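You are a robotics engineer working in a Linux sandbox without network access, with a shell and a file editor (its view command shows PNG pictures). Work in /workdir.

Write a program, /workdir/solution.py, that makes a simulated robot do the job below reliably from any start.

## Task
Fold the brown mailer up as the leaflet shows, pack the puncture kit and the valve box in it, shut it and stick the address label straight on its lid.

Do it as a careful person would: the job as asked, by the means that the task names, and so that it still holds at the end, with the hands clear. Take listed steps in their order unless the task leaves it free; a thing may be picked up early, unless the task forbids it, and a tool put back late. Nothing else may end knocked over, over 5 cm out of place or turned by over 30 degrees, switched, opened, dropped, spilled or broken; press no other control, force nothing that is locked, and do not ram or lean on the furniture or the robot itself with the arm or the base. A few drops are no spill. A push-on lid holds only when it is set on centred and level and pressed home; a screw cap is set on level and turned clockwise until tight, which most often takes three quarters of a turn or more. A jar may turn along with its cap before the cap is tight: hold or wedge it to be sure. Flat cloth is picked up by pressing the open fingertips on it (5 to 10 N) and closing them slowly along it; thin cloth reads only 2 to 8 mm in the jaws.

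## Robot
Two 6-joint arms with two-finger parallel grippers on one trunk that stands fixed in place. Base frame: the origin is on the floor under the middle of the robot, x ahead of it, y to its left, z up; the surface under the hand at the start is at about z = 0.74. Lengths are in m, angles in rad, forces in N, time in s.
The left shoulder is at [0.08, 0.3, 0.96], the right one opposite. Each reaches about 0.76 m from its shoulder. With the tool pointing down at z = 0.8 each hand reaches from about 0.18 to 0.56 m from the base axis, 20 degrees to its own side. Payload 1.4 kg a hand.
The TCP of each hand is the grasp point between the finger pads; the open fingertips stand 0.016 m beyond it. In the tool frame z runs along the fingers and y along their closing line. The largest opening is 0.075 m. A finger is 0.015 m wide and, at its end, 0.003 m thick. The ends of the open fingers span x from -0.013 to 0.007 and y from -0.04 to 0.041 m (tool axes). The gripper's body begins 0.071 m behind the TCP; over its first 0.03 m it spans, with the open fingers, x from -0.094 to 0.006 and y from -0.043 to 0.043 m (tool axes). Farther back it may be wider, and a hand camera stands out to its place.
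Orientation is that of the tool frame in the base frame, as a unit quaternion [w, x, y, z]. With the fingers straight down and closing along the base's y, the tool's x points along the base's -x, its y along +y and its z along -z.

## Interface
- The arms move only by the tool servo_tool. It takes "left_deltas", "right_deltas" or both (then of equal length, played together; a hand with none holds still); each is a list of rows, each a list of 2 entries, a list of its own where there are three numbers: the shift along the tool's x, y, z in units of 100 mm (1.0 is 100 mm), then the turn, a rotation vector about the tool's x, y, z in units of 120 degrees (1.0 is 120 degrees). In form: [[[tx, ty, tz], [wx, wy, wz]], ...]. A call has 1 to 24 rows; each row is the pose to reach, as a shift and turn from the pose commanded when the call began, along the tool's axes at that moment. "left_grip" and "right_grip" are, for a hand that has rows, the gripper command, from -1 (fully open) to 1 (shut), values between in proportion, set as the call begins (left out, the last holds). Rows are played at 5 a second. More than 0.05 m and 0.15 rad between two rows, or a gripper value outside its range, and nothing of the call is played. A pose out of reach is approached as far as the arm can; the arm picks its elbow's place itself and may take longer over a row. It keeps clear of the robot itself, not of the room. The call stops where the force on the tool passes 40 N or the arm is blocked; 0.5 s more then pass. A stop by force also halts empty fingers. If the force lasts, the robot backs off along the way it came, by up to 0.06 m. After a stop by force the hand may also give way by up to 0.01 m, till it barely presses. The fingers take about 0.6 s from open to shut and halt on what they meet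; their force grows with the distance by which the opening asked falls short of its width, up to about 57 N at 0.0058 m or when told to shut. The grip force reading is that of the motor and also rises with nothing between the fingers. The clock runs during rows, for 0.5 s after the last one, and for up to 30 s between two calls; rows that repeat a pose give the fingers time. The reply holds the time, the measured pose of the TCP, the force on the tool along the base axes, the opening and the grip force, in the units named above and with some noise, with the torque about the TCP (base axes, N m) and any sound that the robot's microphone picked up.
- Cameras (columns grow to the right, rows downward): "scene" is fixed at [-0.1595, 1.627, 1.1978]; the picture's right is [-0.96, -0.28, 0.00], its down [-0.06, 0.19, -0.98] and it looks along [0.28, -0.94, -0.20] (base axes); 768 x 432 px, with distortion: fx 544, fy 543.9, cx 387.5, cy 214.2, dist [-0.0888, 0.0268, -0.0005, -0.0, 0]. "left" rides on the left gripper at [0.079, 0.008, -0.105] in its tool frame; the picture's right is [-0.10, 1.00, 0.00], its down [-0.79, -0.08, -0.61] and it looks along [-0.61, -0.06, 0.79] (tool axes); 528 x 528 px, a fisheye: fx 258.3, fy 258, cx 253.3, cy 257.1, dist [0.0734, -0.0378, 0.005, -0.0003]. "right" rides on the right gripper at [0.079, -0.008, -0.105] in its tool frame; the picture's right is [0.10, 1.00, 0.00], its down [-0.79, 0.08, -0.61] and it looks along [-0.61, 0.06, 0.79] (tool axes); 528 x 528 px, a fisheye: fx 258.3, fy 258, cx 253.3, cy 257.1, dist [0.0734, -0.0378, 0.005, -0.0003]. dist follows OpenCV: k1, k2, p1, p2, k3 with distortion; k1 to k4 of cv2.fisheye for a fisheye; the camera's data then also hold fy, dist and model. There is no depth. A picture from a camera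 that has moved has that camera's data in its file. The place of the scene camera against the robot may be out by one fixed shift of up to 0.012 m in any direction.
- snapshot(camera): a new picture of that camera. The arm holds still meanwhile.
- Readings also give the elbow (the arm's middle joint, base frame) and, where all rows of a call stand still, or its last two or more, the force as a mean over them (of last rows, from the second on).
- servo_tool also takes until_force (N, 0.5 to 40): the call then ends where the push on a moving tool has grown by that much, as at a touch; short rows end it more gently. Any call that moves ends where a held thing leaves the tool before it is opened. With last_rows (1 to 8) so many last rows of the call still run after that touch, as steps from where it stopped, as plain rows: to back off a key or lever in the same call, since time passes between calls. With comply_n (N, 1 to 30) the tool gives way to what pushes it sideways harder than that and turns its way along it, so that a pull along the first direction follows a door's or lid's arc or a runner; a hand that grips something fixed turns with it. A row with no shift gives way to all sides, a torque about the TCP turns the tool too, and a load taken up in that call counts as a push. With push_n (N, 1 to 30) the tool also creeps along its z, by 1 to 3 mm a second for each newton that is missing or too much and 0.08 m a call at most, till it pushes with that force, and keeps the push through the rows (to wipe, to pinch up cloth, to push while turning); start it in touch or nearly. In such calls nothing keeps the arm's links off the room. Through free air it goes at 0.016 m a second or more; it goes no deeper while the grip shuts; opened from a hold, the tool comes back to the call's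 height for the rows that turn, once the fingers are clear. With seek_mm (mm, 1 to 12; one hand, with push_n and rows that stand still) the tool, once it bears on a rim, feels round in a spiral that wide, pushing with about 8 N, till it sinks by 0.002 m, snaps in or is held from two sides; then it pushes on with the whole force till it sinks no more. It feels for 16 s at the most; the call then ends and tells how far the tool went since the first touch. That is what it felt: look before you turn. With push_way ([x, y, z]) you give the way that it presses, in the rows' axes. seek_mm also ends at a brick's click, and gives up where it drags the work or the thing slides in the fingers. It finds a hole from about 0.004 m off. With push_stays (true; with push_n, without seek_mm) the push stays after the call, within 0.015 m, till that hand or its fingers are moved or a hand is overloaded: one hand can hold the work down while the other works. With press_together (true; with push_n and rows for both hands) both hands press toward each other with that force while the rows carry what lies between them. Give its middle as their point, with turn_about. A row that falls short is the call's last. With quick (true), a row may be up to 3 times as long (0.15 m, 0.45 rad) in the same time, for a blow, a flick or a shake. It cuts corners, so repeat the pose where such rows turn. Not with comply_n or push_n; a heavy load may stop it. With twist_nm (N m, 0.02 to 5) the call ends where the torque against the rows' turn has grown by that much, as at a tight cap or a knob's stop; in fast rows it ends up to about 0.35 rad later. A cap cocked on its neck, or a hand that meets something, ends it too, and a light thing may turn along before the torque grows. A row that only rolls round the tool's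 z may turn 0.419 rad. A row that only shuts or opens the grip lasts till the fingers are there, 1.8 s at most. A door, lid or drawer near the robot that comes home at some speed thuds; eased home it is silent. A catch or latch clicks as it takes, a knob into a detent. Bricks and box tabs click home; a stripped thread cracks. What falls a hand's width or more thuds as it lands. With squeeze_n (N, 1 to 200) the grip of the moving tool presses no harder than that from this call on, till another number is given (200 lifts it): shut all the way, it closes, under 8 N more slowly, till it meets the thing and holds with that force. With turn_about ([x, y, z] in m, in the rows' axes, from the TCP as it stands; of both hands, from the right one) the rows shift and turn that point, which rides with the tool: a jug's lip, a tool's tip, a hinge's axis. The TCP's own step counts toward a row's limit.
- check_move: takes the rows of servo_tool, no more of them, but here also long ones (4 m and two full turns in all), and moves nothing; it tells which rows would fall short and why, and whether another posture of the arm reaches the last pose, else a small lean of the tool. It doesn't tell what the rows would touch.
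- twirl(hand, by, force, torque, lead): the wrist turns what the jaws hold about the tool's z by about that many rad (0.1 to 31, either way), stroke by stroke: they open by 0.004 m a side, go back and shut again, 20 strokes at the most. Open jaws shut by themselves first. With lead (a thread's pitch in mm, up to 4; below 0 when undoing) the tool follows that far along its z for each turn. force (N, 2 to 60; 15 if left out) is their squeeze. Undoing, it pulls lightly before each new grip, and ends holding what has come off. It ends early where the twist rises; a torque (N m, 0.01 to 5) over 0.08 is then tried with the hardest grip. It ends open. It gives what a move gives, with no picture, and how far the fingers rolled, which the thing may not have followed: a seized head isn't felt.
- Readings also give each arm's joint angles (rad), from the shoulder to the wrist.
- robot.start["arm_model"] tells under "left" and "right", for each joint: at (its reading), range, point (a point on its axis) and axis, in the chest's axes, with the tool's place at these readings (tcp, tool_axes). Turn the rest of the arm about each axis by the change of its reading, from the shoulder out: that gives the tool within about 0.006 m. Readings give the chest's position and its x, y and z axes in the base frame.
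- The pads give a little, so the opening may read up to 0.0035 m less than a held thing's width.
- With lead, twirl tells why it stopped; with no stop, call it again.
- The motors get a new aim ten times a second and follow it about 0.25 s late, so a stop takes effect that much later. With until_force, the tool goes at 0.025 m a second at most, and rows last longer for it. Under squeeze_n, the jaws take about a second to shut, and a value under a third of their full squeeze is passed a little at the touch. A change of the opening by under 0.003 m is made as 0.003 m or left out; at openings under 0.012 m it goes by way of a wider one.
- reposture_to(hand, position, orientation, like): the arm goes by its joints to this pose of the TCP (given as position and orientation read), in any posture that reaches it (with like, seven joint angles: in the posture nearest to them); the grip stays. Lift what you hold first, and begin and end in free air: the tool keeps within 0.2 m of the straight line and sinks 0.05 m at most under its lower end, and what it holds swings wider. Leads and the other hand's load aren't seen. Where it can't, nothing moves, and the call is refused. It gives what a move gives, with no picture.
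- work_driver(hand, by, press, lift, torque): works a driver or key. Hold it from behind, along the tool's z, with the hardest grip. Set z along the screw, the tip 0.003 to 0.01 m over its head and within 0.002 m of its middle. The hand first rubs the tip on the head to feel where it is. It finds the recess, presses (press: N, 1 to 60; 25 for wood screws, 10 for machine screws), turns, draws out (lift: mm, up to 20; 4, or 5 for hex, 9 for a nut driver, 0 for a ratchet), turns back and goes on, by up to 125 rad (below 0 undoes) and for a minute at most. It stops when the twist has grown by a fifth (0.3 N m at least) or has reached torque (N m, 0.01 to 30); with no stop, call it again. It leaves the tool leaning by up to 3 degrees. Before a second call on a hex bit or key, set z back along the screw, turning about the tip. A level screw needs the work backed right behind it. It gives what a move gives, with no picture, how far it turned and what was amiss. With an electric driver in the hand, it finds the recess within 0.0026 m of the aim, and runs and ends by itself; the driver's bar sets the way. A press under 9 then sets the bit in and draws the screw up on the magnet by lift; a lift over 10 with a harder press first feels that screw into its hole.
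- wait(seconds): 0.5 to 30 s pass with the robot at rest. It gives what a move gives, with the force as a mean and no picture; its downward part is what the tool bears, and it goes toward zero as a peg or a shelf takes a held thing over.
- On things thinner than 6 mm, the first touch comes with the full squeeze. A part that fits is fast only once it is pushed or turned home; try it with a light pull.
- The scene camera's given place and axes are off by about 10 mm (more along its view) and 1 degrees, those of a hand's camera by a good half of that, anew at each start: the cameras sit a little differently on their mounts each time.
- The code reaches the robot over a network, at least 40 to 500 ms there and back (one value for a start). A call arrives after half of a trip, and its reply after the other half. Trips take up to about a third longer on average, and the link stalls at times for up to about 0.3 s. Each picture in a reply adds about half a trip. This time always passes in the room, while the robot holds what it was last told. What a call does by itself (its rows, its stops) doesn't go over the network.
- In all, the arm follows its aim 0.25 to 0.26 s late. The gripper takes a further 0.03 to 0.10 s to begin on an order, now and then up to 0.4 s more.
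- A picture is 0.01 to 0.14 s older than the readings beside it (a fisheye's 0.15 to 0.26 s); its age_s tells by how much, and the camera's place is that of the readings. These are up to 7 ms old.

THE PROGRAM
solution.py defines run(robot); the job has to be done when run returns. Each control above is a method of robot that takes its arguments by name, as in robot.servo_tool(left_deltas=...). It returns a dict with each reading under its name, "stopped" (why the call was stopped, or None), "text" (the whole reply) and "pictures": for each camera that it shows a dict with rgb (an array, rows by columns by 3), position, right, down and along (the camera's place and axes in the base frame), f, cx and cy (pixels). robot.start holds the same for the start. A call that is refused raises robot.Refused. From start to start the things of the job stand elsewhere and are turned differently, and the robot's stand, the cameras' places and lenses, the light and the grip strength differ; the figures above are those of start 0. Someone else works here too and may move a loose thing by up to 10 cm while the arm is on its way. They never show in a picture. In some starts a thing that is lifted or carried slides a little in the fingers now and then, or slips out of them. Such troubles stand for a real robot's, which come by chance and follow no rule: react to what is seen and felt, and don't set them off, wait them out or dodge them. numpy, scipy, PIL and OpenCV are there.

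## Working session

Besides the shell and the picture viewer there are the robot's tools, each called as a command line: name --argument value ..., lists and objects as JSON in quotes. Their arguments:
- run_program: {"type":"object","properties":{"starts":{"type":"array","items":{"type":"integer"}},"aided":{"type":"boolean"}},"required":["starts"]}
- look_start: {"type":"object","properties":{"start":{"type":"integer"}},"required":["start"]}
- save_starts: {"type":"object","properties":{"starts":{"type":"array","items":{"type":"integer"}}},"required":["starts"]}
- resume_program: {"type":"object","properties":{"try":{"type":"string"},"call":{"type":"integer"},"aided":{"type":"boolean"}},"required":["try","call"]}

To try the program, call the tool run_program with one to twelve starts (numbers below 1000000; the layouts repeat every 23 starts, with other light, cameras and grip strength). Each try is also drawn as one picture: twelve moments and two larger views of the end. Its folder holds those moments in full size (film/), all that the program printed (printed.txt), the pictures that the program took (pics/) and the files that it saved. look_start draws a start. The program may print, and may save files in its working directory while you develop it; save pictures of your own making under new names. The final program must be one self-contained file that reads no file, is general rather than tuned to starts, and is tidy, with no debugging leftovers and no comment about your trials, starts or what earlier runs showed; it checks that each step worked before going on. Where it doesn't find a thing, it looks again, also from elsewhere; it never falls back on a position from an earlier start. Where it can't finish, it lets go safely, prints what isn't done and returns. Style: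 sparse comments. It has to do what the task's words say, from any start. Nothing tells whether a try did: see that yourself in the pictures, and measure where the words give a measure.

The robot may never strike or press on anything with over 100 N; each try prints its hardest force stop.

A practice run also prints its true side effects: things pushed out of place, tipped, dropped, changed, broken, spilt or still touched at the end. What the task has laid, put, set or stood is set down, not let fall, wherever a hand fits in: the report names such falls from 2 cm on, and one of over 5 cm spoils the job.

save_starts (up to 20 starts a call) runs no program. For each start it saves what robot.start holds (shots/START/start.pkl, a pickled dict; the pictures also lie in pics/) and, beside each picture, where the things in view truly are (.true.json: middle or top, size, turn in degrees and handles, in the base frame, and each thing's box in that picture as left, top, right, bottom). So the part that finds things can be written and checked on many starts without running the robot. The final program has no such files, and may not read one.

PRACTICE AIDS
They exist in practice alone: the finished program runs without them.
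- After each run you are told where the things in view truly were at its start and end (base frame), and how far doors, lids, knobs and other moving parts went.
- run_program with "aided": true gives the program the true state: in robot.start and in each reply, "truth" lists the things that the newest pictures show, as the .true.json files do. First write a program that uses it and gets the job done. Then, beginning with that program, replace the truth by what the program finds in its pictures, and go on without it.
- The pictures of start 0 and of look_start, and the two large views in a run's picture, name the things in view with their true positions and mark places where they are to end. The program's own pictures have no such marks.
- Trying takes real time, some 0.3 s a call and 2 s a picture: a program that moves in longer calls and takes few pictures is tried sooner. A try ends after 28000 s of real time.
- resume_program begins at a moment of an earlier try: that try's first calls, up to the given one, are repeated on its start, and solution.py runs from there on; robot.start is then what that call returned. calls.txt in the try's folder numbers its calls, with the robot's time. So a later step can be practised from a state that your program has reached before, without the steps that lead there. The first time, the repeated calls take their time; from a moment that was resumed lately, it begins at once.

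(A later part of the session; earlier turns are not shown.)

```bash
cd /workdir/dev && sed -n 401,750p p5_steps.py
```

```text
        super().__init__(state, name, [name], [route], list(product((-45, -20, 0, 20, 45), (-30, 0, 25))), 12, dwell=3)

    def bent(self, state, angle):
        return bent(state, **{self.name: angle, self.wall: deg(state[2 + INDEX[self.wall]]) - 6 * np.sin(rad(min(angle, 90)))})

    def leading(self, state, lead):
        return np.maximum(0.012 + 2 * lead, 0.009 + 0.2 * lead) + 0.04 * np.sin(state[2 + INDEX[self.name]]) ** 4


class Wing(Fold):
    """A lid wing is pushed round while the other hand pinches the tuck flap."""
    spots = [(0.36, 0.03, -92)]

    def __init__(self, state, name, angle):
        s = 1 if name.endswith("_r") else -1
        super().__init__(state, name, [name], [[(0, s * 106, y, 2.5), (angle, s * 108, y, 3)] for y in (190, 205)], [(s * 25, 250), (s * 45, 250)], 6, dwell=8)

    def holder(self, seats, press):
        return Pinch(self.states[:1], "tuck", seats, press, squeeze=30)


class Roll(Step):
    """The side is swung up by its end; with the jaws astride it, the inner wall is turned down and pinched home."""
    # Outer, top and inner crease angles; the hand's lean; the jaws' gap; the force.
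    RISE = ((5, 6, 5, 42, 0, 1), (14, 16, 10, 42, 0, 2), (30, 23, 11, 42, 10, 2), (50, 21, 9, 42, 30, 2), (70, 18, 7, 42, 50, 2),
            (90, 18, 7, 42, 66, 3), (92, 36, 13, 38, 68, 4))
    OVER = ((91, 61, 13, 24, 66, 4), (90, 80, 23, 14, 58, 4), (90, 91, 42, 7, 47, 4), (90, 92, 58, 2, 35, 4), (90, 92, 70, 0, 26, 3))

    def __init__(self, state, end):
        self.name, parts = "inner" + end, [name + end for name in ("outer", "top", "inner")]
        ways = sides(0 if end == "_r" else 180, (-15, -5, 5), range(-30, 41, 10))
        marks = ((0, 0, 0, 0, 0, 0),) + (self.RISE + self.OVER)[1::2]
        keys = stacked([stacked(self.under(way)[1:2] + [self.at(way, *mark) for mark in marks[1:]]) for way in ways])
        room = 8 * MM + 2 * from_card(hand_balls(*keys[:3]), [state], parts + ["front_ear" + end, "back_ear" + end], skip=6).min(-1)
        states = [bent(state, front=90, **dict(zip(parts, mark))) for mark in marks]
        self.offer(ways, keys, states, np.minimum(room, ENOUGH) - 1e-4 * np.abs([way.pitch for way in ways]))
        self.hold, self.after = handle([state] + states, 12), dict.fromkeys(parts, 88)

    def under(self, way):
        return [way.key(214, 12, 38), way.key(210, 1, 38), way.key(188, 1, 38, 0, (-2, -1))]

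    def at(self, way, outer, top, inner, lean, gap, force):
        """The inner finger behind the side's end: the edge bears on the finger till the fingertip bears on the card."""
        slopes = np.cumsum((outer, top, inner))
        edge = vec(83.2, CARD / 2) + polar(slopes) @ (55.1, 6.8, 53.5) + CARD / 2 * polar(slopes[-1] - 90)
        slope = max(slopes[-1], 99 - lean)
        point = edge - np.interp(slope, (140, 230), (13, 10)) * polar(slope) + np.interp(slope, (100, 230), (2.5, 0)) * polar(slope - 90)
        return way.key(*point, lean, gap, force * polar(slope + 90), -1)

    def do(self, job, arm, way, seat):
        holder = job.room.other(arm)
        job.approach(arm, self.under(way)[0])
        job.follow(arm, self.under(way)[1:2], 0.02)
        job.follow(holder, [self.hold.at(seat, job.state, lift=24)], 0.04, 1)
        job.follow(arm, self.under(way)[2:], 0.02)
        job.follow(holder, [self.hold.at(seat, job.state, press=press) for press in (0, 12)], 0.03, 1)
        for mark in self.RISE + self.OVER:
            job.follow(arm, [self.at(way, *mark)], 0.05)
        job.follow(arm, [way.key(75, 11, 0, 28, finger=0)], 0.02)
        for force, u in ((18, 77), (30, 79)):
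            job.squeeze(arm, force)
            job.follow(arm, [way.key(u, 14, 0, 10, finger=0)], 0.02, 1, rest=3)
        job.follow(arm, [way.key(79, 14, 0, 10, (0, -press), 0) for press in (20, 20, 0)], 0.02, 1)
        job.unclasp(arm, 28)
        job.leave(arm, 60 * MM * UP)


class Seat(Step):
    """The fingertips, set across a rolled wall's top, press its tabs home."""

    def __init__(self, state, end):
        self.name, self.x = "top" + end, 79 if end == "_r" else -79
        self.after = {name + end: 90 for name in ("outer", "top", "inner")}
        ways = [tool(heading, pitch, lean) for heading, pitch, lean in product((0, 180), (-8, 0, 8), range(-40, 41, 10))]
        keys = stacked([stacked([self.at(R, 72), self.at(R, 58, 22)]) for R in ways])
        self.offer(ways, keys, [state] * 2, np.minimum(2 * from_card(hand_balls(*keys[:3]), [state], skip=3).min(1), ENOUGH)
                   - 0.01 * (1 + keys.R[:, 0, 2, 2]))

    def at(self, R, z, force=0):
        return Key(vec(self.x, -8, z) * MM, R, 0.0, wrench(-force * UP))

    def do(self, job, arm, way, seat):
        job.approach(arm, self.at(way, 70))
        job.follow(arm, [self.at(way, 58, force) for force in (0, 20)], 0.02, rest=3)
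        job.leave(arm)


class Move(Step):
    """A small box is taken by its long sides and set down at one of the spots (centre, axes, cost), given in the mailer's frame."""
    need, LIFT = 0.008, 19

    def __init__(self, state, name, block, spots, height, pitches):
        self.name, self.block, self.height = name, block, height
        self.lying = self.spot(state, *block.pose)
        ways = list(product(spots, (0, 180), pitches, (0, -12)))
        keys = stacked([stacked([self.at_start(way, 50), self.at_start(way), self.at_end(way, height), self.at_end(way, wider=8)]) for way in ways])
        room = 6 * MM + 2 * from_card(hand_balls(*keys[:3]), [state], skip=3).min(1)
        self.offer(ways, keys, [state] * 4, np.minimum(room, 0.03) - [way[0][2] - 1e-4 * way[3] for way in ways], len(ways))

    @staticmethod
    def spot(state, x, y, yaw, cost=0):
        return rz(-state[2]) @ vec(x - state[0], y - state[1], 8 * MM), rz(yaw - state[2]), cost

    def key(self, way, centre, R, gap, push=0):
        pitch, along = way[2:]
        return Key(centre + R @ vec(along, 0, 6 * np.sin(rad(abs(pitch))) - 6) * MM, R @ tool(0, pitch), gap, wrench(-push * UP))

    def at_start(self, way, lift=0):
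        return self.key(way, self.lying[0] + lift * MM * UP, self.lying[1] @ rz(rad(way[1])), WIDE)

    def at_end(self, way, lift=0, wider=0, push=0):
        centre, R, _ = way[0]
        return self.key(way, centre + lift * MM * (UP - R[:, 0] / 5), R, 2 * self.block.half[1] + wider * MM, push)

    def best(self, room, pose):
        return super().best(room.without(self.name), pose)

    def sight(self, job, view):
        block = find_box([view], self.name, job.room.table)
        if block is None:
            raise Missing(self.name)
        block.yaw = self.block.yaw + wrap(2 * (block.yaw - self.block.yaw)) / 2
        moved, job.room.blocks[self.name] = travel(block.pose, self.block.pose), block
        log("  sight", self.name, (block.pose - self.block.pose) * (1e3, 1e3, deg(1)))  # DEV
        if moved > 0.03:
            raise Moved(self.name)
        self.block, self.lying = block, self.spot(job.state, *block.pose)

    def in_hand(self, job, arm, way, gripped):
        """The way, corrected for where along the jaws the box now sits; gripped is the view when they shut on it."""
        view, block = job.eyes.view(arm), copy(self.block)
        view.p, view.R = gripped.p, gripped.R
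        share = block.trace(view, box_colour(view, self.name), 0.05, (20, 12, 8, 5, 3), 2 * MM)
        slid = (block.centre - self.block.centre) @ rz(self.block.yaw + rad(way[1]))[:, 0] / MM
        log("  in hand", share, slid)  # DEV
        if abs(arm.gap - 2 * block.half[1]) > 8 * MM:
            raise Missing(self.name)
        return way[:3] + (way[3] - slid * (share > 0.5),)

    def do(self, job, arm, way, seat):
        self.sight(job, job.approach(arm, self.at_start(way, 50)))
        job.follow(arm, [self.at_start(way, 30)], 0.04)
        job.body.settle(arm)
        job.follow(arm, [self.at_start(way)], 0.04)
        job.body.settle(arm)
        job.squeeze(arm, 9)
        if abs(arm.gap - 2 * self.block.half[1]) > 6 * MM:
            raise Missing(self.name)
        gripped = job.eyes.view(arm)
        arm.cargo = (job.room.blocks.pop(self.name).outline() - 8 * MM * UP - arm.aim[0]) @ arm.aim[1]
        job.follow(arm, [self.at_start(way, self.LIFT)], 0.04, 1)
        job.room.go(arm, *placed(self.at_end(way, self.height), job.state))
        job.body.settle(arm)
        way = self.in_hand(job, arm, way, gripped)
        job.look(arm)
        job.follow(arm, [self.at_end(way, self.height - 5)], 0.03, 1)
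        job.body.settle(arm, within=1.5 * MM)
        job.follow(arm, [self.at_end(way, 10), self.at_end(way, push=2)], 0.04, 1)
        job.unclasp(arm, arm.gap / MM + 9)
        centre, R = placed(Key(*way[0][:2], 0, 0), job.state)
        job.room.blocks[self.name] = Block(*centre[:2], np.arctan2(R[1, 0], R[0, 0]), 2 * self.block.half)
        job.follow(arm, [self.at_end(way, max(self.height, 40), 9)], 0.05)


def pack(state, name, block, x):
    """Into one half of the mailer, the hand leaning off the side wall and the lid."""
    step = Move(state, name, block, [(vec(x, 4, 15) * MM, rz(np.pi / 2) @ rx(rad(-10 * np.sign(x))), 0)], 80, (20, 25, 30, 35))
    step.spots = [(0.42, 0.08, -90)]
    return step


class Crease(Pinch):
    """The tuck flap is pinched and swung forward, bearing down on the lid to keep the mailer in place."""
    spots = Wing.spots

    def __init__(self, state, angle):
        self.name, self.wall, self.squeeze, self.after = "tuck", None, 30, {"lid": 0, "tuck": spring_back(angle) + 6}
        self.marks = [(deg(state[2 + INDEX["lid"]]) * (1 - t) - 8 * t, deg(state[2 + INDEX["tuck"]]) * (1 - t) + angle * t) for t in np.linspace(0, 1, 6)]
        ways = list(product([(x, 256) for x in (-20, 0, 20)], (1, -1), range(-40, 41, 10)))
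        states = [state] + [bent(state, lid=lid, tuck=tuck) for lid, tuck in self.marks[1::2]]
        keys = stacked([stacked([self.at(way, state, 40, 36)] + [self.at(way, s, press=4) for s in states[1:]]) for way in ways])
        centres = hand_balls(*keys[:3])
        room = np.min([from_card(centres[:, k], [s], ["tuck"], skip=3) for k, s in enumerate(states)], 0)
        self.offer(ways, keys, states, 2 * room - 1e-4 * np.abs([way[2] for way in ways]))

    def do(self, job, arm, way, seat):
        self.grip(job, arm, way)
        states = [bent(job.state, lid=lid, tuck=tuck) for lid, tuck in self.marks]
        for state in states:
            job.follow(arm, [self.at(way, state, press=4)], 0.05, 1)
        job.dwell(3)
        job.eyes.expect(6, **self.after)
        job.follow(arm, [self.at(way, state, press=4) for state in (states[-2], job.state)], 0.05, 1)
        self.release(job, arm, way)


class Prop(Hold):
    """A fingertip stands behind the back wall."""

    def __init__(self, states, x):
        ways = [Key(vec(x, 63 + np.abs(R[1, :2]) @ (6, 3), z) * MM, R, 0.0, SLACK) for z in (25, 40) for R in TILTS]
        keys = pick(stacked(ways), (slice(None), None))
        self.offer(ways, keys, states, 8 * MM + 2 * from_card(hand_balls(*keys[:3]), states, skip=3)[:, 0], len(ways))

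    def take(self, job, arm, seat):
        job.approach(arm, seat._replace(tip=seat.tip + vec(0, 10 * MM, 0)))
        job.follow(arm, [seat._replace(push=wrench((0, -0.5, 0)))], 0.015)
        job.eyes.moved()

    def release(self, job, arm, seat):
        job.follow(arm, [seat._replace(tip=seat.tip + vec(0, 12 * MM, 0))], 0.04)


class Shut(Step):
    """With the jaws astride the lid's end, one fingertip turns the tuck flap in; then the other presses the lid home."""
    # Lid and tuck flap angles; the hand's lean; the force, outward and up.
    MARKS = ((12, 72, 0, 0.5, -1.5), (24, 85, 0, -1, -2.7), (32, 100, 0, -2, -3.3), (40, 114, 0, -2.8, -3), (50, 118, 7, -3.2, -3),
             (60, 117, 16, -3.5, -3), (68, 115, 23, -3.5, -3), (75, 112, 25, -3, -3))
    name, GAP, after = "lid", 48, {"lid": 85, "tuck": 92}
    need, spots = 0.012, [(0.35, 0.03, -95), (0.38, 0.18, -140), (0.38, -0.15, -40)]

    def __init__(self, state, side):
        ways, self.start = sides(-90, (40 * side,), range(-30, 41, 10)), deg(state[2 + np.array([INDEX["lid"], INDEX["tuck"]])])
        marks = [(*self.start, 0), self.MARKS[3], self.MARKS[-1]]
        states = [bent(state, lid=mark[0], tuck=mark[1]) for mark in marks]
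        keys = stacked([stacked([self.at(way, *mark) for mark in marks]) for way in ways])
        self.offer(ways, keys, states, ENOUGH - 1e-4 * np.abs([way.pitch for way in ways]))
        self.hold = Prop(states, 55 * side)

    def at(self, way, lid, tuck, lean, *push, off=0):
        slope = 90 - lid - tuck
        point = vec(-61.5, 56.5) + 119.7 * polar(90 - lid) + 34 * polar(slope) + (CARD / 2 + off) * polar(slope + 90)
        return way.key(*point, lean, self.GAP, push or (0, 0))

    def on_lid(self, way, lid, lean, gap, force, along=72):
        return way.key(*vec(-61.5, 56.5) + along * polar(90 - lid) + CARD / 2 * polar(180 - lid), lean, gap, (0, -force), -1)

    def do(self, job, arm, way, seat):
        job.approach(arm, self.at(way, *self.start, 0, off=14))
        job.follow(arm, [self.at(way, *self.start, 0)], 0.02)
        for mark in self.MARKS:
            job.follow(arm, [self.at(way, *mark)], 0.04)
        job.follow(arm, [self.on_lid(way, 76, 0, self.GAP, 4)], 0.03)
        peek()  # DEV
        job.unclasp(arm, 72)
        job.follow(arm, [self.on_lid(way, 80, 0, 72, 4), self.on_lid(way, 91, 0, 72, 8)], 0.03)
        job.dwell(5)
        job.leave(arm, 60 * MM * UP)


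TOP = 58


class Dab(Step):
    """Both fingertips press on the shut lid, at one place after another."""
    name = "dab"

    def __init__(self, state, points, force, gap):
        self.points, self.force, self.gap = points, force, gap
        ways = [tool(heading, pitch) for heading, pitch in product((90, -90), (-15, 0, 15, 30))]
        keys = stacked([stacked([self.at(R, points[0], 25), self.at(R, points[-1], 0, force)]) for R in ways])
        self.offer(ways, keys, [state] * 2, ENOUGH - 0.01 * (1 + keys.R[:, 0, 2, 2]))

    def at(self, R, point, lift, force=0):
        return stylus((*point, TOP + lift), R, -force * UP)._replace(gap=self.gap * MM)

    def do(self, job, arm, way, seat):
        job.approach(arm, self.at(way, self.points[0], 25))
        for point in self.points:
            job.follow(arm, [self.at(way, point, lift, force) for lift, force in ((9, 0), (0, 0), (0, self.force))], 0.03, rest=3)
            job.follow(arm, [self.at(way, point, lift) for lift in (0, 9)], 0.04)
        job.leave(arm)


class Label(Step):
    """The label's free end is lifted on one finger and pinched; it is peeled off and laid down from its far end."""
    name, ACROSS, FAR, FREE = "label", 18, -58.5, 96

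    def __init__(self, state, label):
        self.label, self.state = label, state
        ways = list(product(sides(-90, (0,), (-30, -20, -10, 0, 10, 20, 30)), (22, 30), (35, 45)))
        keys = stacked([stacked([self.at_feeder(way, 55, 63, 36), self.at_feeder(way, 0, 190), self.at_lid(way, 55), self.at_lid(way, 8)]) for way in ways])
        self.offer(ways, keys, [state] * 4, ENOUGH + 1e-4 * np.array([lean + laying - 75 - abs(side.pitch) for side, lean, laying in ways]))
        self.hold = Press([state], [(self.ACROSS + x, y) for x in (-20, 0) for y in (5, 20)], 10, TOP)

    def at_feeder(self, way, u, z, gap=0):
        key, turn = way[0].key(u, z, way[1], gap), rz(self.label.yaw - self.state[2])
        origin = rz(-self.state[2]) @ (self.label.centre - vec(*self.state[:2], TABLE)) - 0.075 * UP
        return key._replace(tip=origin + turn @ key.tip, R=turn @ key.R)

    def at_lid(self, way, slope, lift=0, back=0, gap=0):
        """The hand with the label's far end on the lid and its chord at this slope."""
        bend = rad(90 - way[2] - slope)
        u, z = vec(self.FAR + back, TOP + lift) + self.FREE * (1 - 0.09 * bend ** 2) * polar(slope)
        key = way[0].key(u, z, way[2], gap)
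        return key._replace(tip=key.tip + vec(self.ACROSS * MM, 0, 0))

    def best(self, room, pose):
        return super().best(room.without("feeder"), pose)

    def sight(self, job, arm):
        view = job.eyes.view(arm)
        share = self.label.trace(view, view.glow, 0.2, height_sd=4 * MM)
        log("  label", share, self.label.centre * 1e3, deg(self.label.yaw))  # DEV
        if share < 0.5:
            raise Missing("label")
        self.state = job.state

    def peel(self, job, arm, way):
        self.state = job.state
        job.room.go(arm, *placed(self.at_feeder(way, 68, 110, 36), self.state), 36 * MM)
        self.sight(job, arm)
        job.follow(arm, [self.at_feeder(way, 66, 85, 36)], 0.03)
        job.body.settle(arm)
        self.sight(job, arm)
        job.follow(arm, [self.at_feeder(way, 63, 66, 36), self.at_feeder(way, 55, 63, 36)], 0.02)
        job.body.settle(arm, within=MM)
        job.follow(arm, [self.at_feeder(way, 50, 70, 36), self.at_feeder(way, 44, 84, 36)], 0.02)
        job.squeeze(arm, 10)
        job.follow(arm, [self.at_feeder(way, u, z) for u, z in ((28, 105), (15, 135), (0, 165), (0, 190))], 0.04, 1)
        arm.cargo = vec(*product((-0.038, 0, 0.038), [0], (0.02, 0.06, 0.1))) @ ry(rad(way[0].pitch))
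        peek(); job.eyes.view(arm); log(TRUTH["address label"])  # DEV

    def lay(self, job, arm, way):
        slope = 90 - way[2] + 8
        job.room.go(arm, *placed(self.at_lid(way, slope, 40), job.state), speed=0.08)
        job.body.settle(arm)
        job.look(arm)
        job.follow(arm, [self.at_lid(way, slope, 8)], 0.03, 1)
        job.body.settle(arm, within=MM)
        job.follow(arm, [self.at_lid(way, angle) for angle in (slope, 45, 35, 25, 15, 8)], 0.03, 1)
        peek(); job.eyes.view(arm); log(TRUTH["address label"])  # DEV

    def perform(self, job, arm, way, seat):
        holder = job.room.other(arm)
        job.park(holder)
        self.peel(job, arm, way)
        self.lay(job, arm, way)
        self.hold.take(job, holder, seat)
        job.unclasp(arm, 16)
        job.follow(arm, [self.at_lid(way, 8, 0, back, 16) for back in (0, 50)], 0.02)
        job.park(arm)
        self.hold.release(job, holder, seat)
```

```bash
cd /workdir/dev && cat p6_survey.py p7_job.py
```

```text
# ---------------------------------------------------------------- finding things

CELL = 0.004
MAP = np.stack(np.meshgrid(np.arange(0.1, 0.9, CELL), np.arange(-0.68, 0.68, CELL), [0.0], indexing="ij"), -1)[:, :, 0]
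BOXES = {"puncture kit": ((0.095, 0.05, 0.016), 1), "valve box": ((0.085, 0.045, 0.016), -1)}
FEEDER = 0.075


def mosaic(views, images, z):
    """What the views' images show at the level z, cell by cell; masked where none does."""
    layers = []
    for view, image in zip(views, images):
        pixels = view.project(MAP + z * UP)
        layers.append(np.ma.array(view.sample(image, pixels), mask=~view.inside(pixels)))
    return np.ma.median(np.ma.stack(layers), 0)


def rectangle(width, depth, y=0.0):
    return vec((1, -1), (1, 1), (-1, 1), (-1, -1)) * (width / 2, depth / 2) + (0, y)


def stamp(outlines, yaw, size):
    """Outlines turned by yaw, as cells round the middle of a square."""
    cells = np.zeros((2 * size + 1,) * 2, np.uint8)
    for outline in outlines:
        cv2.fillConvexPoly(cells, np.int32(16 * ((outline @ rz(-yaw)[:2, :2])[:, ::-1] / CELL + size)), 1, shift=4)
    return cells


def search(image, inner, outer, yaws, allowed=True):
    """The pose at which the image is highest inside the inner outlines against the rest of the outer, and by how much."""
    size, best = int(norm(np.vstack(outer)).max() / CELL) + 1, (-np.inf, None)
    for yaw in rad(yaws):
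        inside = stamp(inner, yaw, size)
        ring = stamp(outer, yaw, size) & (1 - inside)
        score = cv2.filter2D(np.float32(image), -1, np.float32(inside / inside.sum() - ring / ring.sum()), borderType=cv2.BORDER_CONSTANT)
        k = np.unravel_index(np.where(allowed, score, -np.inf).argmax(), score.shape)
        if score[k] > best[0]:
            best = score[k], np.r_[MAP[k][:2], yaw]
    return best


def find_blank(views):
    wider = [outline + 0.03 * np.sign(outline - outline.mean(0)) for outline in OUTLINES]
    card = np.clip(mosaic(views, [view.tint for view in views], TABLE).filled(0.3) / 0.3 - 0.5, 0, 1)
    score, pose = search(card, OUTLINES, wider, np.arange(-180, 180, 5))
    log("  blank", score)  # DEV
    return pose if score > 0.45 else None


def box_colour(view, name):
    return np.clip(BOXES[name][1] * (view.red - np.median(view.red[view.clear > 0])), 0, 0.35)


def find_box(views, name, table):
    """The box from the view that shows it best; glare may leave no more of its colour than an outline."""
    size, best = BOXES[name][0], (0, None)
    for view in views:
        colour = box_colour(view, name)
        pixels = np.argwhere(colour > 0.12)[:, ::-1]
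        points = view.on_level(pixels, TABLE + size[2] / 2)
        keep = view.inside(pixels) & (table.distance(points) < 0.02)
        pixels, points, mask = pixels[keep], points[keep], np.zeros(colour.shape, np.uint8)
        mask[pixels[:, 1], pixels[:, 0]] = 1
        parts = cv2.connectedComponents(cv2.dilate(mask, np.ones((5, 5))))[1][pixels[:, 1], pixels[:, 0]]
        for part in np.flatnonzero(np.bincount(parts) > 40):
            centre, sides, angle = cv2.minAreaRect(np.float32(points[parts == part, :2]))
            if 0.7 * size[0] < max(sides) < 1.7 * size[0] and 0.6 * size[1] < min(sides) < 2 * size[1]:
                block = Block(*centre, rad(angle + 90 * (sides[1] > sides[0])), size)
                share = block.trace(view, colour, 0.05, (10, 6, 4, 3))
                merit = (share - 0.5) / norm(block.centre - view.p) ** 2
                if merit > best[0]:
                    best = merit, block
    log("  box", name, best[0])  # DEV
    return best[1]


def find_label(views, table):
    glow = mosaic(views, [view.glow - np.median(view.glow) for view in views], TABLE + FEEDER).filled(0)
    score, pose = search(glow, [rectangle(0.076, 0.114)], [rectangle(0.116, 0.114, 0.026)], np.arange(-165, -14, 5),
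                         table.distance(MAP + TABLE * UP) < 0.03)
    log("  label", score)  # DEV
    return Block(*pose, (0.076, 0.114, 0), TABLE + FEEDER) if score > 0.45 else None


def biggest(cells):
    _, parts, stats, _ = cv2.connectedComponentsWithStats(np.uint8(cells), connectivity=4)
    return (parts == 1 + stats[1:, cv2.CC_STAT_AREA].argmax()) if len(stats) > 1 else parts > 0


def find_table(views, shape):
    """The table, and the leaflet that stands on it."""
    apart_from = card_distance(shape, MAP + TABLE * UP)
    around = MAP[(apart_from > 0.01) & (apart_from < 0.05)] + TABLE * UP
    tints = []
    for view in views:
        pixels = view.project(around)
        pixels = pixels[view.inside(pixels)]
        tint, red = (image - (np.median(view.sample(image, pixels)) if len(pixels) > 50 else 0) for image in (view.tint, view.red))
        tints.append(np.maximum(tint, np.abs(red) - 0.05))
    grey = (mosaic(views, tints, TABLE).filled(1) < 0.06) & (MAP[..., 0] > 0.15)
    top = biggest(cv2.morphologyEx(np.uint8(grey), cv2.MORPH_OPEN, np.ones((9, 9))) | (apart_from < 0.012))
    points = MAP[top & grey]

    def bounds(yaw, points, share):
        return np.percentile((points @ rz(yaw))[:, :2], (share, 100 - share), 0)

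    def block(yaw, low, high, height, floor):
        return Block(*rz(yaw)[:2, :2] @ (low + high) / 2, yaw, (*high - low, height), floor)

    yaw = min(rad(np.arange(-30, 31)), key=lambda yaw: np.diff(bounds(yaw, points, 0.5), axis=0).prod())
    table = block(yaw, *bounds(yaw, points, 0.5), 0, TABLE)
    hidden = biggest(cv2.morphologyEx(np.uint8(~top & (table.distance(MAP + TABLE * UP) < MM)), cv2.MORPH_OPEN, np.ones((17, 17))))
    if not hidden.any():
        return table, None
    points = MAP[hidden]

    def foot_at(yaw):
        depth = points @ rz(yaw)[:, 0]
        return points[depth < depth.min() + 0.025]

    yaw = max(rad(np.arange(-40, 41, 2)), key=lambda yaw: len(foot_at(yaw)))
    low, high = bounds(yaw, foot_at(yaw), 0)
    return table, block(yaw, low, high + (0.15, 0), 0.28, TABLE)


# ---------------------------------------------------------------- the job

# Hand poses (x, y, z, heading, pitch) from which the table is seen, as for the left hand.
TOURS = (((0.27, 0.34, 0.97, 0, 0), (0.33, 0.33, 1.03, 0, 15), (0.42, 0.2, 1.04, -20, 35), (0.36, 0.05, 1.0, -35, 20)),
         ((0.28, 0.46, 0.94, 30, 0), (0.43, 0.42, 0.96, 10, 15), (0.45, 0.12, 0.96, -30, 25), (0.3, 0.14, 0.95, -40, 0)))


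class Hands:
    """Moves and looks in the mailer's frame."""

    def __init__(self, robot):
        self.body = Body(robot)
        self.eyes = Eyes(self.body)
        self.room = Room(self.body, self.eyes)

    @property
    def state(self):
        return self.eyes.x[:STATE].copy()

    def look(self, arm, reaches=(12, 8, 5, 3, 3)):
        view = self.eyes.view(arm)
        n = self.eyes.fit([view], reaches)
        report(self, n, [view])  # DEV
        return view

    def follow(self, arm, keys, speed, grip=None, **options):
        turn = rz(self.state[2])
        path = [(*placed(key, self.state), key.push @ turn.T) for key in keys]
        self.body.play({arm: path}, speed, {arm: 1 - 2 * keys[0].gap / WIDE if grip is None else grip}, **options)

    def bear(self, arm, keys, speed=0.05, most=20):
        """Follow the keys against a resistance, pushing harder or softer than they say as it turns out to need."""
        extra = 0
        for key in keys:
            force = np.clip(norm(key.push[0]) + extra, 0.01, most)
            self.follow(arm, [key._replace(push=key.push * force / norm(key.push[0]))], speed)
            extra = force + np.clip(0.8 * arm.shortfall(unit(arm.push[0])), -3, 3) - norm(key.push[0])
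            log("    bear %.1f" % force)  # DEV

    def squeeze(self, arm, force):
        self.body.play({arm: [(*arm.aim, arm.push)]}, grips={arm: 1}, rest=8, squeeze_n=force)

    def unclasp(self, arm, gap):
        arm.cargo = None
        self.body.play({arm: [(*arm.aim, arm.push)]}, grips={arm: 1 - 2 * gap * MM / WIDE}, rest=3, squeeze_n=200)

    def dwell(self, seconds):
        self.body.take(self.body.robot.wait(seconds=seconds))

    def approach(self, arm, key):
        """Bring the hand to a key in free air, and set it right by a look from there."""
        self.room.go(arm, *placed(key, self.state), key.gap)
        self.body.settle(arm)
        view = self.look(arm)
        self.follow(arm, [key], 0.03)
        self.body.settle(arm)
        return view

    def park(self, arm):
        if norm(arm.aim[0] - self.room.home(arm)[0]) > 0.02:
            self.room.go(arm, *self.room.home(arm))
        if arm.adrift:
            self.body.resync(arm)

    def leave(self, arm, by=20 * MM * UP):
        tip, R = arm.aim
        self.body.play({arm: [(tip, R), (tip + by, R)]}, 0.05)
        self.eyes.moved(2 * MM, 1)

    def tour(self, looks):
        views = []
        for arm in self.body.arms:
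            self.park(self.room.other(arm))
            for x, y, z, heading, pitch in looks:
                pose = vec(x, y * arm.side, z), tool(heading * arm.side, pitch)
                if self.room.clearance(arm, inverse(arm.side, *pose), WIDE) > 0.03:
                    self.room.go(arm, *pose, WIDE, 0.2)
                    views.append(self.eyes.view(arm))
        return views

    def seek(self, name, find, views=()):
        """Find a thing in the views, or else in new ones."""
        found = find(views) if views else None
        for looks in TOURS[bool(views):]:
            if found is None:
                found = find(self.tour(looks))
        if found is None:
            raise GiveUp(f"the {name} is nowhere to be seen")
        return found

    def lookout(self, arm):
        """The hand's pose from which a picture would tell most about what is in doubt."""
        shape, view = self.eyes.shape, copy(self.eyes.lens[arm])
        middles = shape.t + apply(shape.R, vec(*[(*outline.mean(0), 0) for outline in OUTLINES]))
        doubt = np.diag(self.eyes.P)[2:STATE - 1] + 1e-4
        target = (middles.mean(0) + doubt @ middles / doubt.sum()) / 2
        R = np.vstack([TILTS] * 2)
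        tips = target - np.repeat((0.25, 0.33), len(TILTS))[:, None] * R[..., 2] - R @ arm.mount[0]
        q = inverse(arm.side, tips, R)
        some = np.flatnonzero(leeway(q) > 0.1)
        some = some[self.room.clearance(arm, q[some], arm.gap) > 0.03]

        def worth(k):
            view.p, view.R = tips[k] + R[k] @ arm.mount[0], R[k] @ arm.mount[1]
            return self.eyes.worth(view) - 0.4 * np.abs(q[k] - arm.q).max()

        k = max(some[::len(some) // 50 + 1], key=worth, default=None)
        return self.room.home(arm) if k is None else (tips[k], R[k])

    def inspect(self):
        """Look the mailer over with both hands' cameras."""
        views = []
        for arm in sorted(self.body.arms, key=lambda arm: -norm(arm.aim[0] - self.room.home(arm)[0])):
            self.room.go(arm, *self.lookout(arm), speed=0.18)
            views.append(self.eyes.view(arm))
        sync(self)  # DEV
        report(self, self.eyes.fit(views, (8, 5, 3, 3)), views)  # DEV


class Job(Hands):
    def survey(self):
        views = self.tour(TOURS[0])
        self.eyes.moved(0.02, 5, self.seek("mailer", find_blank, views))
        self.eyes.fit(views, (30, 22, 16, 10, 6, 4, 3))
        self.room.table, leaflet = find_table(views, self.eyes.shape)
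        if leaflet:
            self.room.blocks["leaflet"] = leaflet
        self.locate("label", views)
        for name in BOXES:
            self.locate(name, views)
        self.calibrate()

    def locate(self, name, views=()):
        if name == "label":
            self.label = label = self.seek(name, partial(find_label, table=self.room.table), views)
            self.room.blocks["feeder"] = Block(*label.centre[:2] + 0.016 * rz(label.yaw)[:2, 1], label.yaw, (0.125, 0.148, 0.08))
        else:
            self.room.blocks[name] = self.seek(name, partial(find_box, name=name, table=self.room.table), views)

    def calibrate(self):
        """Look at the flat blank from close by, with the hands turned this way and that."""
        for arm in self.body.arms[::-1]:
            self.park(self.room.other(arm))
            side, middle = vec(1, arm.side, 1), self.eyes.shape.at("base", 0, 40)
            for offset, turn in (((0.05, 0.08, 0.1), (-70, 15, 0)), ((0, 0.05, 0.09), (20, 20, -20)), ((0, 0.02, 0.05), (-40, 20, 0))):
                R = tool(*turn * vec(arm.side, 1, arm.side))
                tips = np.linspace(middle + side * offset, side * (0.4, 0.2, TABLE + offset[2]), 20)
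                q = inverse(arm.side, tips, np.array([R] * 20))
                fine = (leeway(q) > 0.1) & (self.room.clearance(arm, q, 0.0) > 0.02)
                if fine.any():
                    self.room.go(arm, tips[fine.argmax()], R, 0.0)
                    self.look(arm, (20, 14, 8, 5, 3, 3))

    def put_aside(self, name, floor, way):
        """Set a box down where it is farthest out of the way, and easy to take up later."""
        block, others = self.room.blocks[name], self.room.without(name).blocks.values()
        spots = []
        for x, y in product(np.arange(0.28, 0.58, 0.025), np.arange(0.3, 0.54, 0.025)):
            spot = Block(x, y, np.arctan2(y - 0.3, x), 2 * block.half)
            outline = spot.outline()
            ease = min(floor.distance(way, outline).min() - 0.02, self.room.on_table(outline).min() - 0.01,
                       *[other.distance(outline).min() - 0.02 for other in others])
            cost = 0.03 * max(0.48 - y, 0) + 0.06 * max(abs(x - 0.42) - 0.06, 0) + 0.5 * max(0.015 - ease, 0)
            if ease > 0:
                spots.append(Move.spot(self.state, *spot.pose, cost))
        spots.sort(key=lambda spot: spot[2])
        plan = Move(self.state, name, block, spots[:16], Move.LIFT, (-15, 0, 15, 30)).best(self.room, self.state) if spots else None
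        log("PLAN aside", name, len(spots), plan and (plan.score * 1e3, plan.way and plan.way[1:]))  # DEV
        if not plan or plan.score < 0:
            raise Snag(f"the {name} can't be put aside")
        plan.step.perform(self, *plan[2:])

    def shift(self, way):
        """Take the mailer as far along the way as one grip allows."""
        kind = Carry if self.eyes.angle("front") > 60 else Slide
        options = []
        for share in (1, 0.7, 0.5, 0.35, 0.2):
            options.append(kind(self.room, self.state, way[:max(int(share * len(way)), 2)]))
            if options[-1].score > 0.014:
                break
        best = max(options, key=lambda option: option.score + 0.01 * travel(way[0], option.poses[-1]))
        log("PLAN", kind.__name__, "%.1f" % (best.score * 1e3), way[0] * (1e3, 1e3, deg(1)), best.poses[-1] * (1e3, 1e3, deg(1)), len(best.poses), len(way))  # DEV
        if best.score < 0:
            raise Snag("the mailer can't be shifted")
        best.do(self)
        self.inspect()

    def make_room(self, steps):
        """Shift the mailer, and boxes that are in the way, till the steps have room."""
        goal = None
        for _ in range(10):
            lack = lack_of_room(steps, self.room, self.state, 4 * MM)
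            if lack <= (0 if goal is None else 3 * MM):
                return
            floor = Floor(self.room.without(*BOXES), self.state)
            goal = floor.place_for(steps) if goal is None else goal
            way = floor.way_to(goal) if travel(floor.start, goal) > 0.008 else floor.start[None]
            room = {name: floor.distance(way, self.room.blocks[name].outline()).min() for name in self.loose}
            nearest = min(room, key=room.get, default=None)
            if nearest and (room[nearest] < 0.02 and len(way) > 1 or room[nearest] < 0.07 and
                            lack_of_room(steps, self.room, way[-1]) > max(lack_of_room(steps, floor.room, way[-1]), 0) + 3 * MM):
                self.put_aside(nearest, floor, way)
            elif len(way) > 1:
                self.shift(way)
            else:
                return

    def perform(self, step, *later):
        self.make_room([step, *later])
        plan = step.best(self.room, self.state)
        log("PLAN", plan.step.name, "%.1f" % (plan.score * 1e3), plan.arm and plan.arm.name, describe(plan))  # DEV
        if plan.score < 0:
            raise Snag("there is no room for the next step")
        plan.step.perform(self, *plan[2:])
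```

```bash
cd /workdir/dev && cat x_common.py e18.py dry.py off.py ../tmp/t3.py ../tmp/ed.py lg.sh pics.py
```

```text
RESUME = None
def tilt(R): return "b", np.round(-R[:, 2], 2).tolist(), "cam", np.round(R[:, 0], 2).tolist()
def describe(plan):
    def d(w):
        if w is None: return ""
        if isinstance(w, Key): return f"{np.round(w.tip.reshape(-1, 3)[0] * 1e3)} {hpl(w.R.reshape(-1, 3, 3)[0])}"
        if isinstance(w, tuple) and len(w) == 4 and isinstance(w[0], tuple): return str(w[1:])
        if isinstance(w, tuple) and len(w) == 2 and isinstance(w[0], Key): return " ".join("%d/%d/%d" % hpl(R) for R in w[0].R[::2])
        if isinstance(w, np.ndarray): return str(hpl(w))
        if hasattr(w, "__dict__"): return str([v for k, v in vars(w).items() if np.isscalar(v)])
        return str([d(v) if hasattr(v, "__dict__") else v for v in w])
    return d(plan.way) + " seat " + d(plan.seat)
def hpl(R):
    h, l, p = Rotation.from_matrix(R @ DOWN.T).as_euler("ZXY", degrees=True); return round(h), round(-p), round(l)
def overlay(J, view):
    im = np.clip(view.rgb[..., ::-1], 0, 255).astype(np.uint8); im = cv2.resize(im, None, fx=2, fy=2, interpolation=cv2.INTER_CUBIC)
    k, pts, pix, nor, beh = J.eyes.shape.edges(view)
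    for p, b in zip(pix, beh): cv2.circle(im, (int(round(p[0] * 2 + 0.5)), int(round(p[1] * 2 + 0.5))), 1, (0, 255, 0) if b < 0 else (255, 128, 0), -1)
    tip, R = view.arm.pose
    for s in (1, -1):
        for x in (-6, 6):
            p = view.project(tip + R @ vec(x * MM, s * view.gap / 2, 0)); cv2.circle(im, (int(round(p[0] * 2 + 0.5)), int(round(p[1] * 2 + 0.5))), 2, (0, 0, 255), -1)
    return im[::-1, ::-1]
def report(job, n, views=()):
    for v in views[:0]: cv2.imwrite("ov_%03d_%s.jpg" % (CALLS[0], v.arm.name[0]), overlay(job, v))
    x = job.eyes.x; t = true_pose() if "brown mailer" in TRUTH else x[:3]
    bad = {k: (round(job.eyes.angle(k)), round(TRUTH[k]["now"])) for k in NAMES[1:] if k in TRUTH and abs(job.eyes.angle(k) - TRUTH[k]["now"]) > 2.5}
    log("  fit", n, "off", (x[:2] - t[:2]) * 1e3, "%.1f" % ((deg(x[2] - t[2]) + 180) % 360 - 180), bad)
def sync(job):
    peek()
    job.eyes.expect(3, **{k: TRUTH[k]["now"] for k in NAMES[1:] if k in TRUTH and abs(job.eyes.angle(k) - TRUTH[k]["now"]) > 2})
    t = true_pose(); turn, shift = job.offset; rock = TRUTH["brown mailer"]["tilt"]
    job.eyes.expect(0.01, rock=rock if rock > 8 else 0)
    t[:2] -= 0.0615 * (1 - np.cos(rad(rock))) * rz(t[2])[:2, 1]
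    job.eyes.moved(2 * MM, 1, np.r_[(rz(turn) @ np.r_[t[:2], 0])[:2] + shift, t[2] + turn])
    log("  SYNC", {k: round(job.eyes.angle(k)) for k in list(INDEX)[1:] if abs(job.eyes.angle(k)) > 2})
    pickle.dump(dict(sync=job.state, truth=dict(TRUTH)), open("s_%04d.pkl" % CALLS[0], "wb"))
def record(eyes, view, picture):
    if not CALLS[0]: return
    d = {k: v for k, v in vars(view).items() if k not in ("rgb", "arm", "clear")}
    pickle.dump(dict(view=d, side=view.arm.side, mount=view.arm.mount, png=cv2.imencode(".png", np.asarray(picture["rgb"]))[1], clear=np.packbits(view.clear),
                     x=eyes.x, P=eyes.P, truth=dict(TRUTH), fresh=list(FRESH), why=sys._getframe(2).f_code.co_name), open("v_%04d.pkl" % CALLS[0], "wb"))
def peek(camera="scene"):
    B.robot.snapshot(camera=camera)
def mark(name):
    J.body.robot = None
    for v in E.lens.values(): v.rgb = None
    import sys, types
    m = sys.modules.setdefault(Job.__module__, types.ModuleType(Job.__module__))
    for k, v in list(globals().items()):
        if isinstance(v, type) and not hasattr(m, k): setattr(m, k, v)
    pickle.dump((CALLS[0], J, dict(TRUTH), dict(LASTT)), open(name + ".pkl", "wb"))
    J.body.robot = SPY
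    print("mark", name, CALLS[0]); log("MARK", name, CALLS[0])
def set_offset():
    t = true_pose(); turn = E.x[2] - t[2]; J.offset = turn, E.x[:2] - (rz(turn) @ np.r_[t[:2], 0])[:2]
def run(robot):
    global B, E, J, SPY
    SPY = Spy(robot)
    if RESUME:
        import base64, io
        class U(pickle.Unpickler):
            def find_class(s, m, n): return globals()[n] if n in globals() and not m.startswith("numpy") else super().find_class(m, n)
        CALLS[0], J, t, l = U(io.BytesIO(base64.b64decode(RESUME))).load()
        TRUTH.update(t); LASTT.update(l); J.body.robot = SPY
    else:
        J = Job(SPY)
    B, E = J.body, J.eyes
    try: main()
    finally: pickle.dump(REC, open('rec.pkl', 'wb'))
def flat():
    s = J.state; s1 = bent(s, front=max(10, deg(s[3]))); s2 = bent(s1, back=40)
    return [Tilt(s1, 82), Front(s2, 140), Back(bent(s2, front=84), 150)]
def act(make):
    def f():
        steps = make(); steps = steps if isinstance(steps, list) else [steps]
        if steps[0]: J.perform(*steps); J.inspect()
    return f
def survey():
    J.loose = list(BOXES); J.survey(); set_offset()
def packing(name, x):
    J.perform(pack(J.state, name, J.room.blocks[name], x)); J.loose.remove(name); del J.room.blocks[name]; J.inspect()
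def todo():
    T = [("cal", survey), ("prise", act(lambda: [Prise(J.state, 28)] + flat())), ("tilt", act(lambda: Tilt(J.state, 82))), ("flatten", act(lambda: E.angle("rock") > 8 and Flatten(J.state))),
         ("front", act(lambda: Front(J.state, 140))), ("back", act(lambda: Back(J.state, 150)))]
    T += [(n, act(lambda n=n: Ear(J.state, n, 150))) for n in ("front_ear_l", "front_ear_r", "back_ear_l", "back_ear_r")]
    T += [("stand", act(lambda: E.angle("back") < 85 and Either(*[Pinch([J.state], "back_ear" + e, [(s * 110, 82), (s * 118, 82)], wall="back") for s, e in ((1, "_r"), (-1, "_l"))])))]
    for end in ("_r", "_l"): T += [("roll" + end, act(lambda end=end: Roll(J.state, end))), ("seat" + end, act(lambda end=end: Seat(J.state, end)))]
    T += [("kit", lambda: packing("puncture kit", 29)), ("valves", lambda: packing("valve box", -29))]
    T += [(n, act(lambda n=n: Wing(J.state, n, 149))) for n in ("wing_r", "wing_l")]
    T += [("tuck", act(lambda: Crease(J.state, 92))), ("shut", act(lambda: Either(Shut(J.state, 1), Shut(J.state, -1))))]
    T += [("press", act(lambda: Dab(J.state, [(0, -45)], 10, 70))), ("label", act(lambda: Label(J.state, J.label))), ("dab", act(lambda: Dab(J.state, [(18, y) for y in (48, 29, 10, -10, -29, -48)], 8, 44)))]
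    return T
def main():
    J.n = getattr(J, "n", 0)
    for name, f in todo()[J.n:UPTO]:
        f(); J.n += 1; mark(name)
UPTO = 30
# planning-only run on surveyed layouts
import os; os.environ['OMP_NUM_THREADS']='1'; os.environ['OPENBLAS_NUM_THREADS']='1'
exec(open('/workdir/dev/off.py').read())
from multiprocessing import Pool
def layout(n):
    f=f'/workdir/tmp/lay{n}.pkl'
    J,T=job(n,False); S.J,S.B,S.E=J,J.body,J.eyes
    pose,J.room.table,J.room.blocks,J.label=load(f); J.eyes.moved(0.001,0.1,pose); return J
def dry(n):
    out=[]; S.log=lambda *a: out.append(' '.join(map(str,a))) if str(a[0]).startswith('PLAN') else None
    J=layout(n); J.loose=list(S.BOXES); J.inspect=lambda:None; t0=time.time()
    def perform(self,job,arm,way,seat):
        job.eyes.expect(3,**self.after)
        if isinstance(self,S.Move):
            c,R=S.placed(S.Key(*way[0][:2],0,0),job.state); job.room.blocks[self.name]=S.Block(*c[:2],np.arctan2(R[1,0],R[0,0]),2*self.block.half); out.append('   to '+str(np.round(c[:2],2)))
    S.Step.perform=S.Label.perform=perform
    S.Slide.do=S.Carry.do=lambda self,job: job.eyes.moved(0.001,0.1,self.poses[-1])
    for name,f in S.todo()[1:]:
        try: f()
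        except S.Snag as e: out.append(f'SNAG {name} {e}'); break
    return f'== {n} {time.time()-t0:.0f}s\n'+'; '.join(' '.join(l.replace('PLAN ','').split()[:2 if l[5].islower() and 'aside' not in l else 30]) for l in out)
if __name__=='__main__':
    with Pool(2) as P:
        for r in P.imap(dry,map(int,sys.argv[1:])): print(r,flush=True)
# offline helpers: load solution as module with a fake robot
import pickle,sys,os,json,glob,time,types
os.chdir('/workdir/tmp')
S=types.ModuleType('S'); sys.modules['S']=S
exec(compile(open('/workdir/solution.py').read(),'solution.py','exec'),S.__dict__)
np=S.np
S.log=print
def truth(n):
    T={}
    for f in glob.glob(f'/workdir/shots/{n}/**/*.true.json',recursive=True):
        d=json.load(open(f))
        for t in (d if isinstance(d,list) else d['things']): T[t['name']]=t
    return T
def job(n,true=True):
    r=types.SimpleNamespace(start=pickle.load(open(f'/workdir/shots/{n}/start.pkl','rb')))
    J=S.Job(r); T=truth(n)
    if true:
        t=T['address label']; T['label feeder']=dict(centre=np.array(t['centre'])+S.rz(np.radians(t['yaw']))@[0,0.026,0],yaw=t['yaw'])
        t=T['brown mailer']; J.eyes.moved(0.003,1,(t['centre'][0],t['centre'][1],np.radians(t['yaw'])))
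        for name,key,size in (("feeder","label feeder",(0.125,0.125,0.08)),("kit","puncture kit",(0.095,0.05,0.016)),("valves","valve box",(0.085,0.045,0.016))):
            if key in T: J.room.blocks[name]=S.Block(*T[key]['centre'][:2],np.radians(T[key]['yaw']),size)
    return J,T
def why(J,arm,keys,st):
    q=S.inverse(arm.side,*S.placed(keys,st)); c=S.balls(arm.side,q,keys.gap)
    out={'lee':round(float(S.leeway(q).min()),2)}
    for n,d in [('shelf',S.SHELF.distance(c)-0.012),('table',np.where(np.arange(c.shape[-2])>=S.FINGERS,c[...,2]-S.TABLE,1))]+[(n,b.distance(c)) for n,b in J.room.blocks.items()]:
        d=d-S.RADII; i=np.unravel_index(d.argmin(),d.shape); 
        if d.min()<0.03: out[n]=(round(d.min()*1e3),tuple(map(int,i)))
    return out
def ckpt(run,name):
    import io
    class U(pickle.Unpickler):
        def find_class(s,m,n): return getattr(S,n) if hasattr(S,n) and not m.startswith('numpy') else super().find_class(m,n)
    c,J,T,l=U(open(glob.glob(f'/workdir/runs/{run:03d}_*/{name}.pkl')[0],'rb')).load()
    S.J,S.B,S.E=J,J.body,J.eyes; S.TRUTH.update(T)
    return J
def load(f):
    class U(pickle.Unpickler):
        def find_class(s,m,n): return getattr(S,n) if hasattr(S,n) and not m.startswith('numpy') else super().find_class(m,n)
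    return U(open(f,'rb')).load()
def wake(v):
    v.rgb=v.rgb.astype(np.float32)
    if not hasattr(v,'clear'): v.clear=np.ones((528,528),np.uint8); v.blot(v.arms[0],v.arms[1]+0.0005)
    return v
def survey(n):
    views,J,T=load(glob.glob(f'/workdir/runs/*_start{n}/survey.pkl')[-1])
    S.J,S.B,S.E=J,J.body,J.eyes; S.TRUTH.clear(); S.TRUTH.update(T)
    return [wake(v) for v in views],J,T
exec(open('/workdir/dev/off.py').read())
S.log=lambda *a:None
for n in range(10):
    views,J,T=survey(n); E=J.eyes
    E.x=np.insert(E.x,17,0); E.P=np.insert(np.insert(E.P,17,0,0),17,0,1); E.P[17,17]=1e-8
    E.moved(0.02,5,S.find_blank(views)); E.fit(views,(30,22,16,10,6,4,3))
    table,leaf=S.find_table(views,E.shape); label=S.find_label(views,table)
    blocks={k:S.find_box(views,k,table) for k in S.BOXES}; blocks['leaflet']=leaf
    blocks['feeder']=S.Block(*label.centre[:2]+0.016*S.rz(label.yaw)[:2,1],label.yaw,(0.125,0.148,0.08))
    pickle.dump((J.state[:3],table,blocks,label),open(f'lay{n}.pkl','wb'))
import os; os.chdir('/workdir/dev')
def sub(f,a,b,new):
    s=open(f).read(); assert s.count(a)==1,(f,a,s.count(a)); i=s.index(a); j=s.index(b,i) if b else len(s)
    open(f,'w').write(s[:i]+new+s[j:])
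def rep(f,a,b,n=1):
    s=open(f).read(); assert s.count(a)==n,(f,a,s.count(a)); open(f,'w').write(s.replace(a,b))
#!/bin/bash
# lg.sh [from-pattern] [max lines]
d=$(ls -d /workdir/runs/* | sort | tail -1); [ -n "$3" ] && d=$(ls -d /workdir/runs/$3*)
awk -v p="${1:-.}" '$0 ~ p {f=1} f' $d/log.txt | grep -v "^ *route\| snap [a-z]* $" | cut -c1-190 | sed 's/  */ /g' | head -${2:-80}
# pics.py run cam [crop x0,y0,x1,y1|-] [first] [last] [cols] [width]
import sys,glob,cv2,numpy as np,os
a=sys.argv[1:]+[None]*7
d=sorted(glob.glob('/workdir/runs/*'))[-1] if a[0]=='-' else glob.glob(f'/workdir/runs/{int(a[0]):03d}_*')[0]
fs=[f for f in sorted(glob.glob(d+'/pics/*.png'),key=lambda f:int(os.path.basename(f).split('_')[0])) if any(c in f for c in a[1].split(','))]
fs=fs[int(a[3] or 0):int(a[4]) if a[4] not in (None,'-') else None]; cols=int(a[5] or 5); W=int(a[6] or 310); ims=[]
for f in fs:
    im=cv2.imread(f)
    if 'scene' not in f: im=im[::-1,::-1]
    if a[2] not in (None,'-'): x0,y0,x1,y1=map(int,a[2].split(',')); im=im[y0:y1,x0:x1]
    im=cv2.resize(im,(W,W*im.shape[0]//im.shape[1]),interpolation=cv2.INTER_CUBIC if W>im.shape[1] else cv2.INTER_AREA); cv2.putText(im,os.path.basename(f)[:-4],(3,14),0,0.45,(0,255,255),1); ims.append(im)
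while len(ims)%cols: ims.append(ims[0]*0)
cv2.imwrite('/workdir/tmp/'+os.environ.get('O','a')+'.png',np.vstack([np.hstack(ims[i:i+cols]) for i in range(0,len(ims),cols)])); print(d,len(fs))
```

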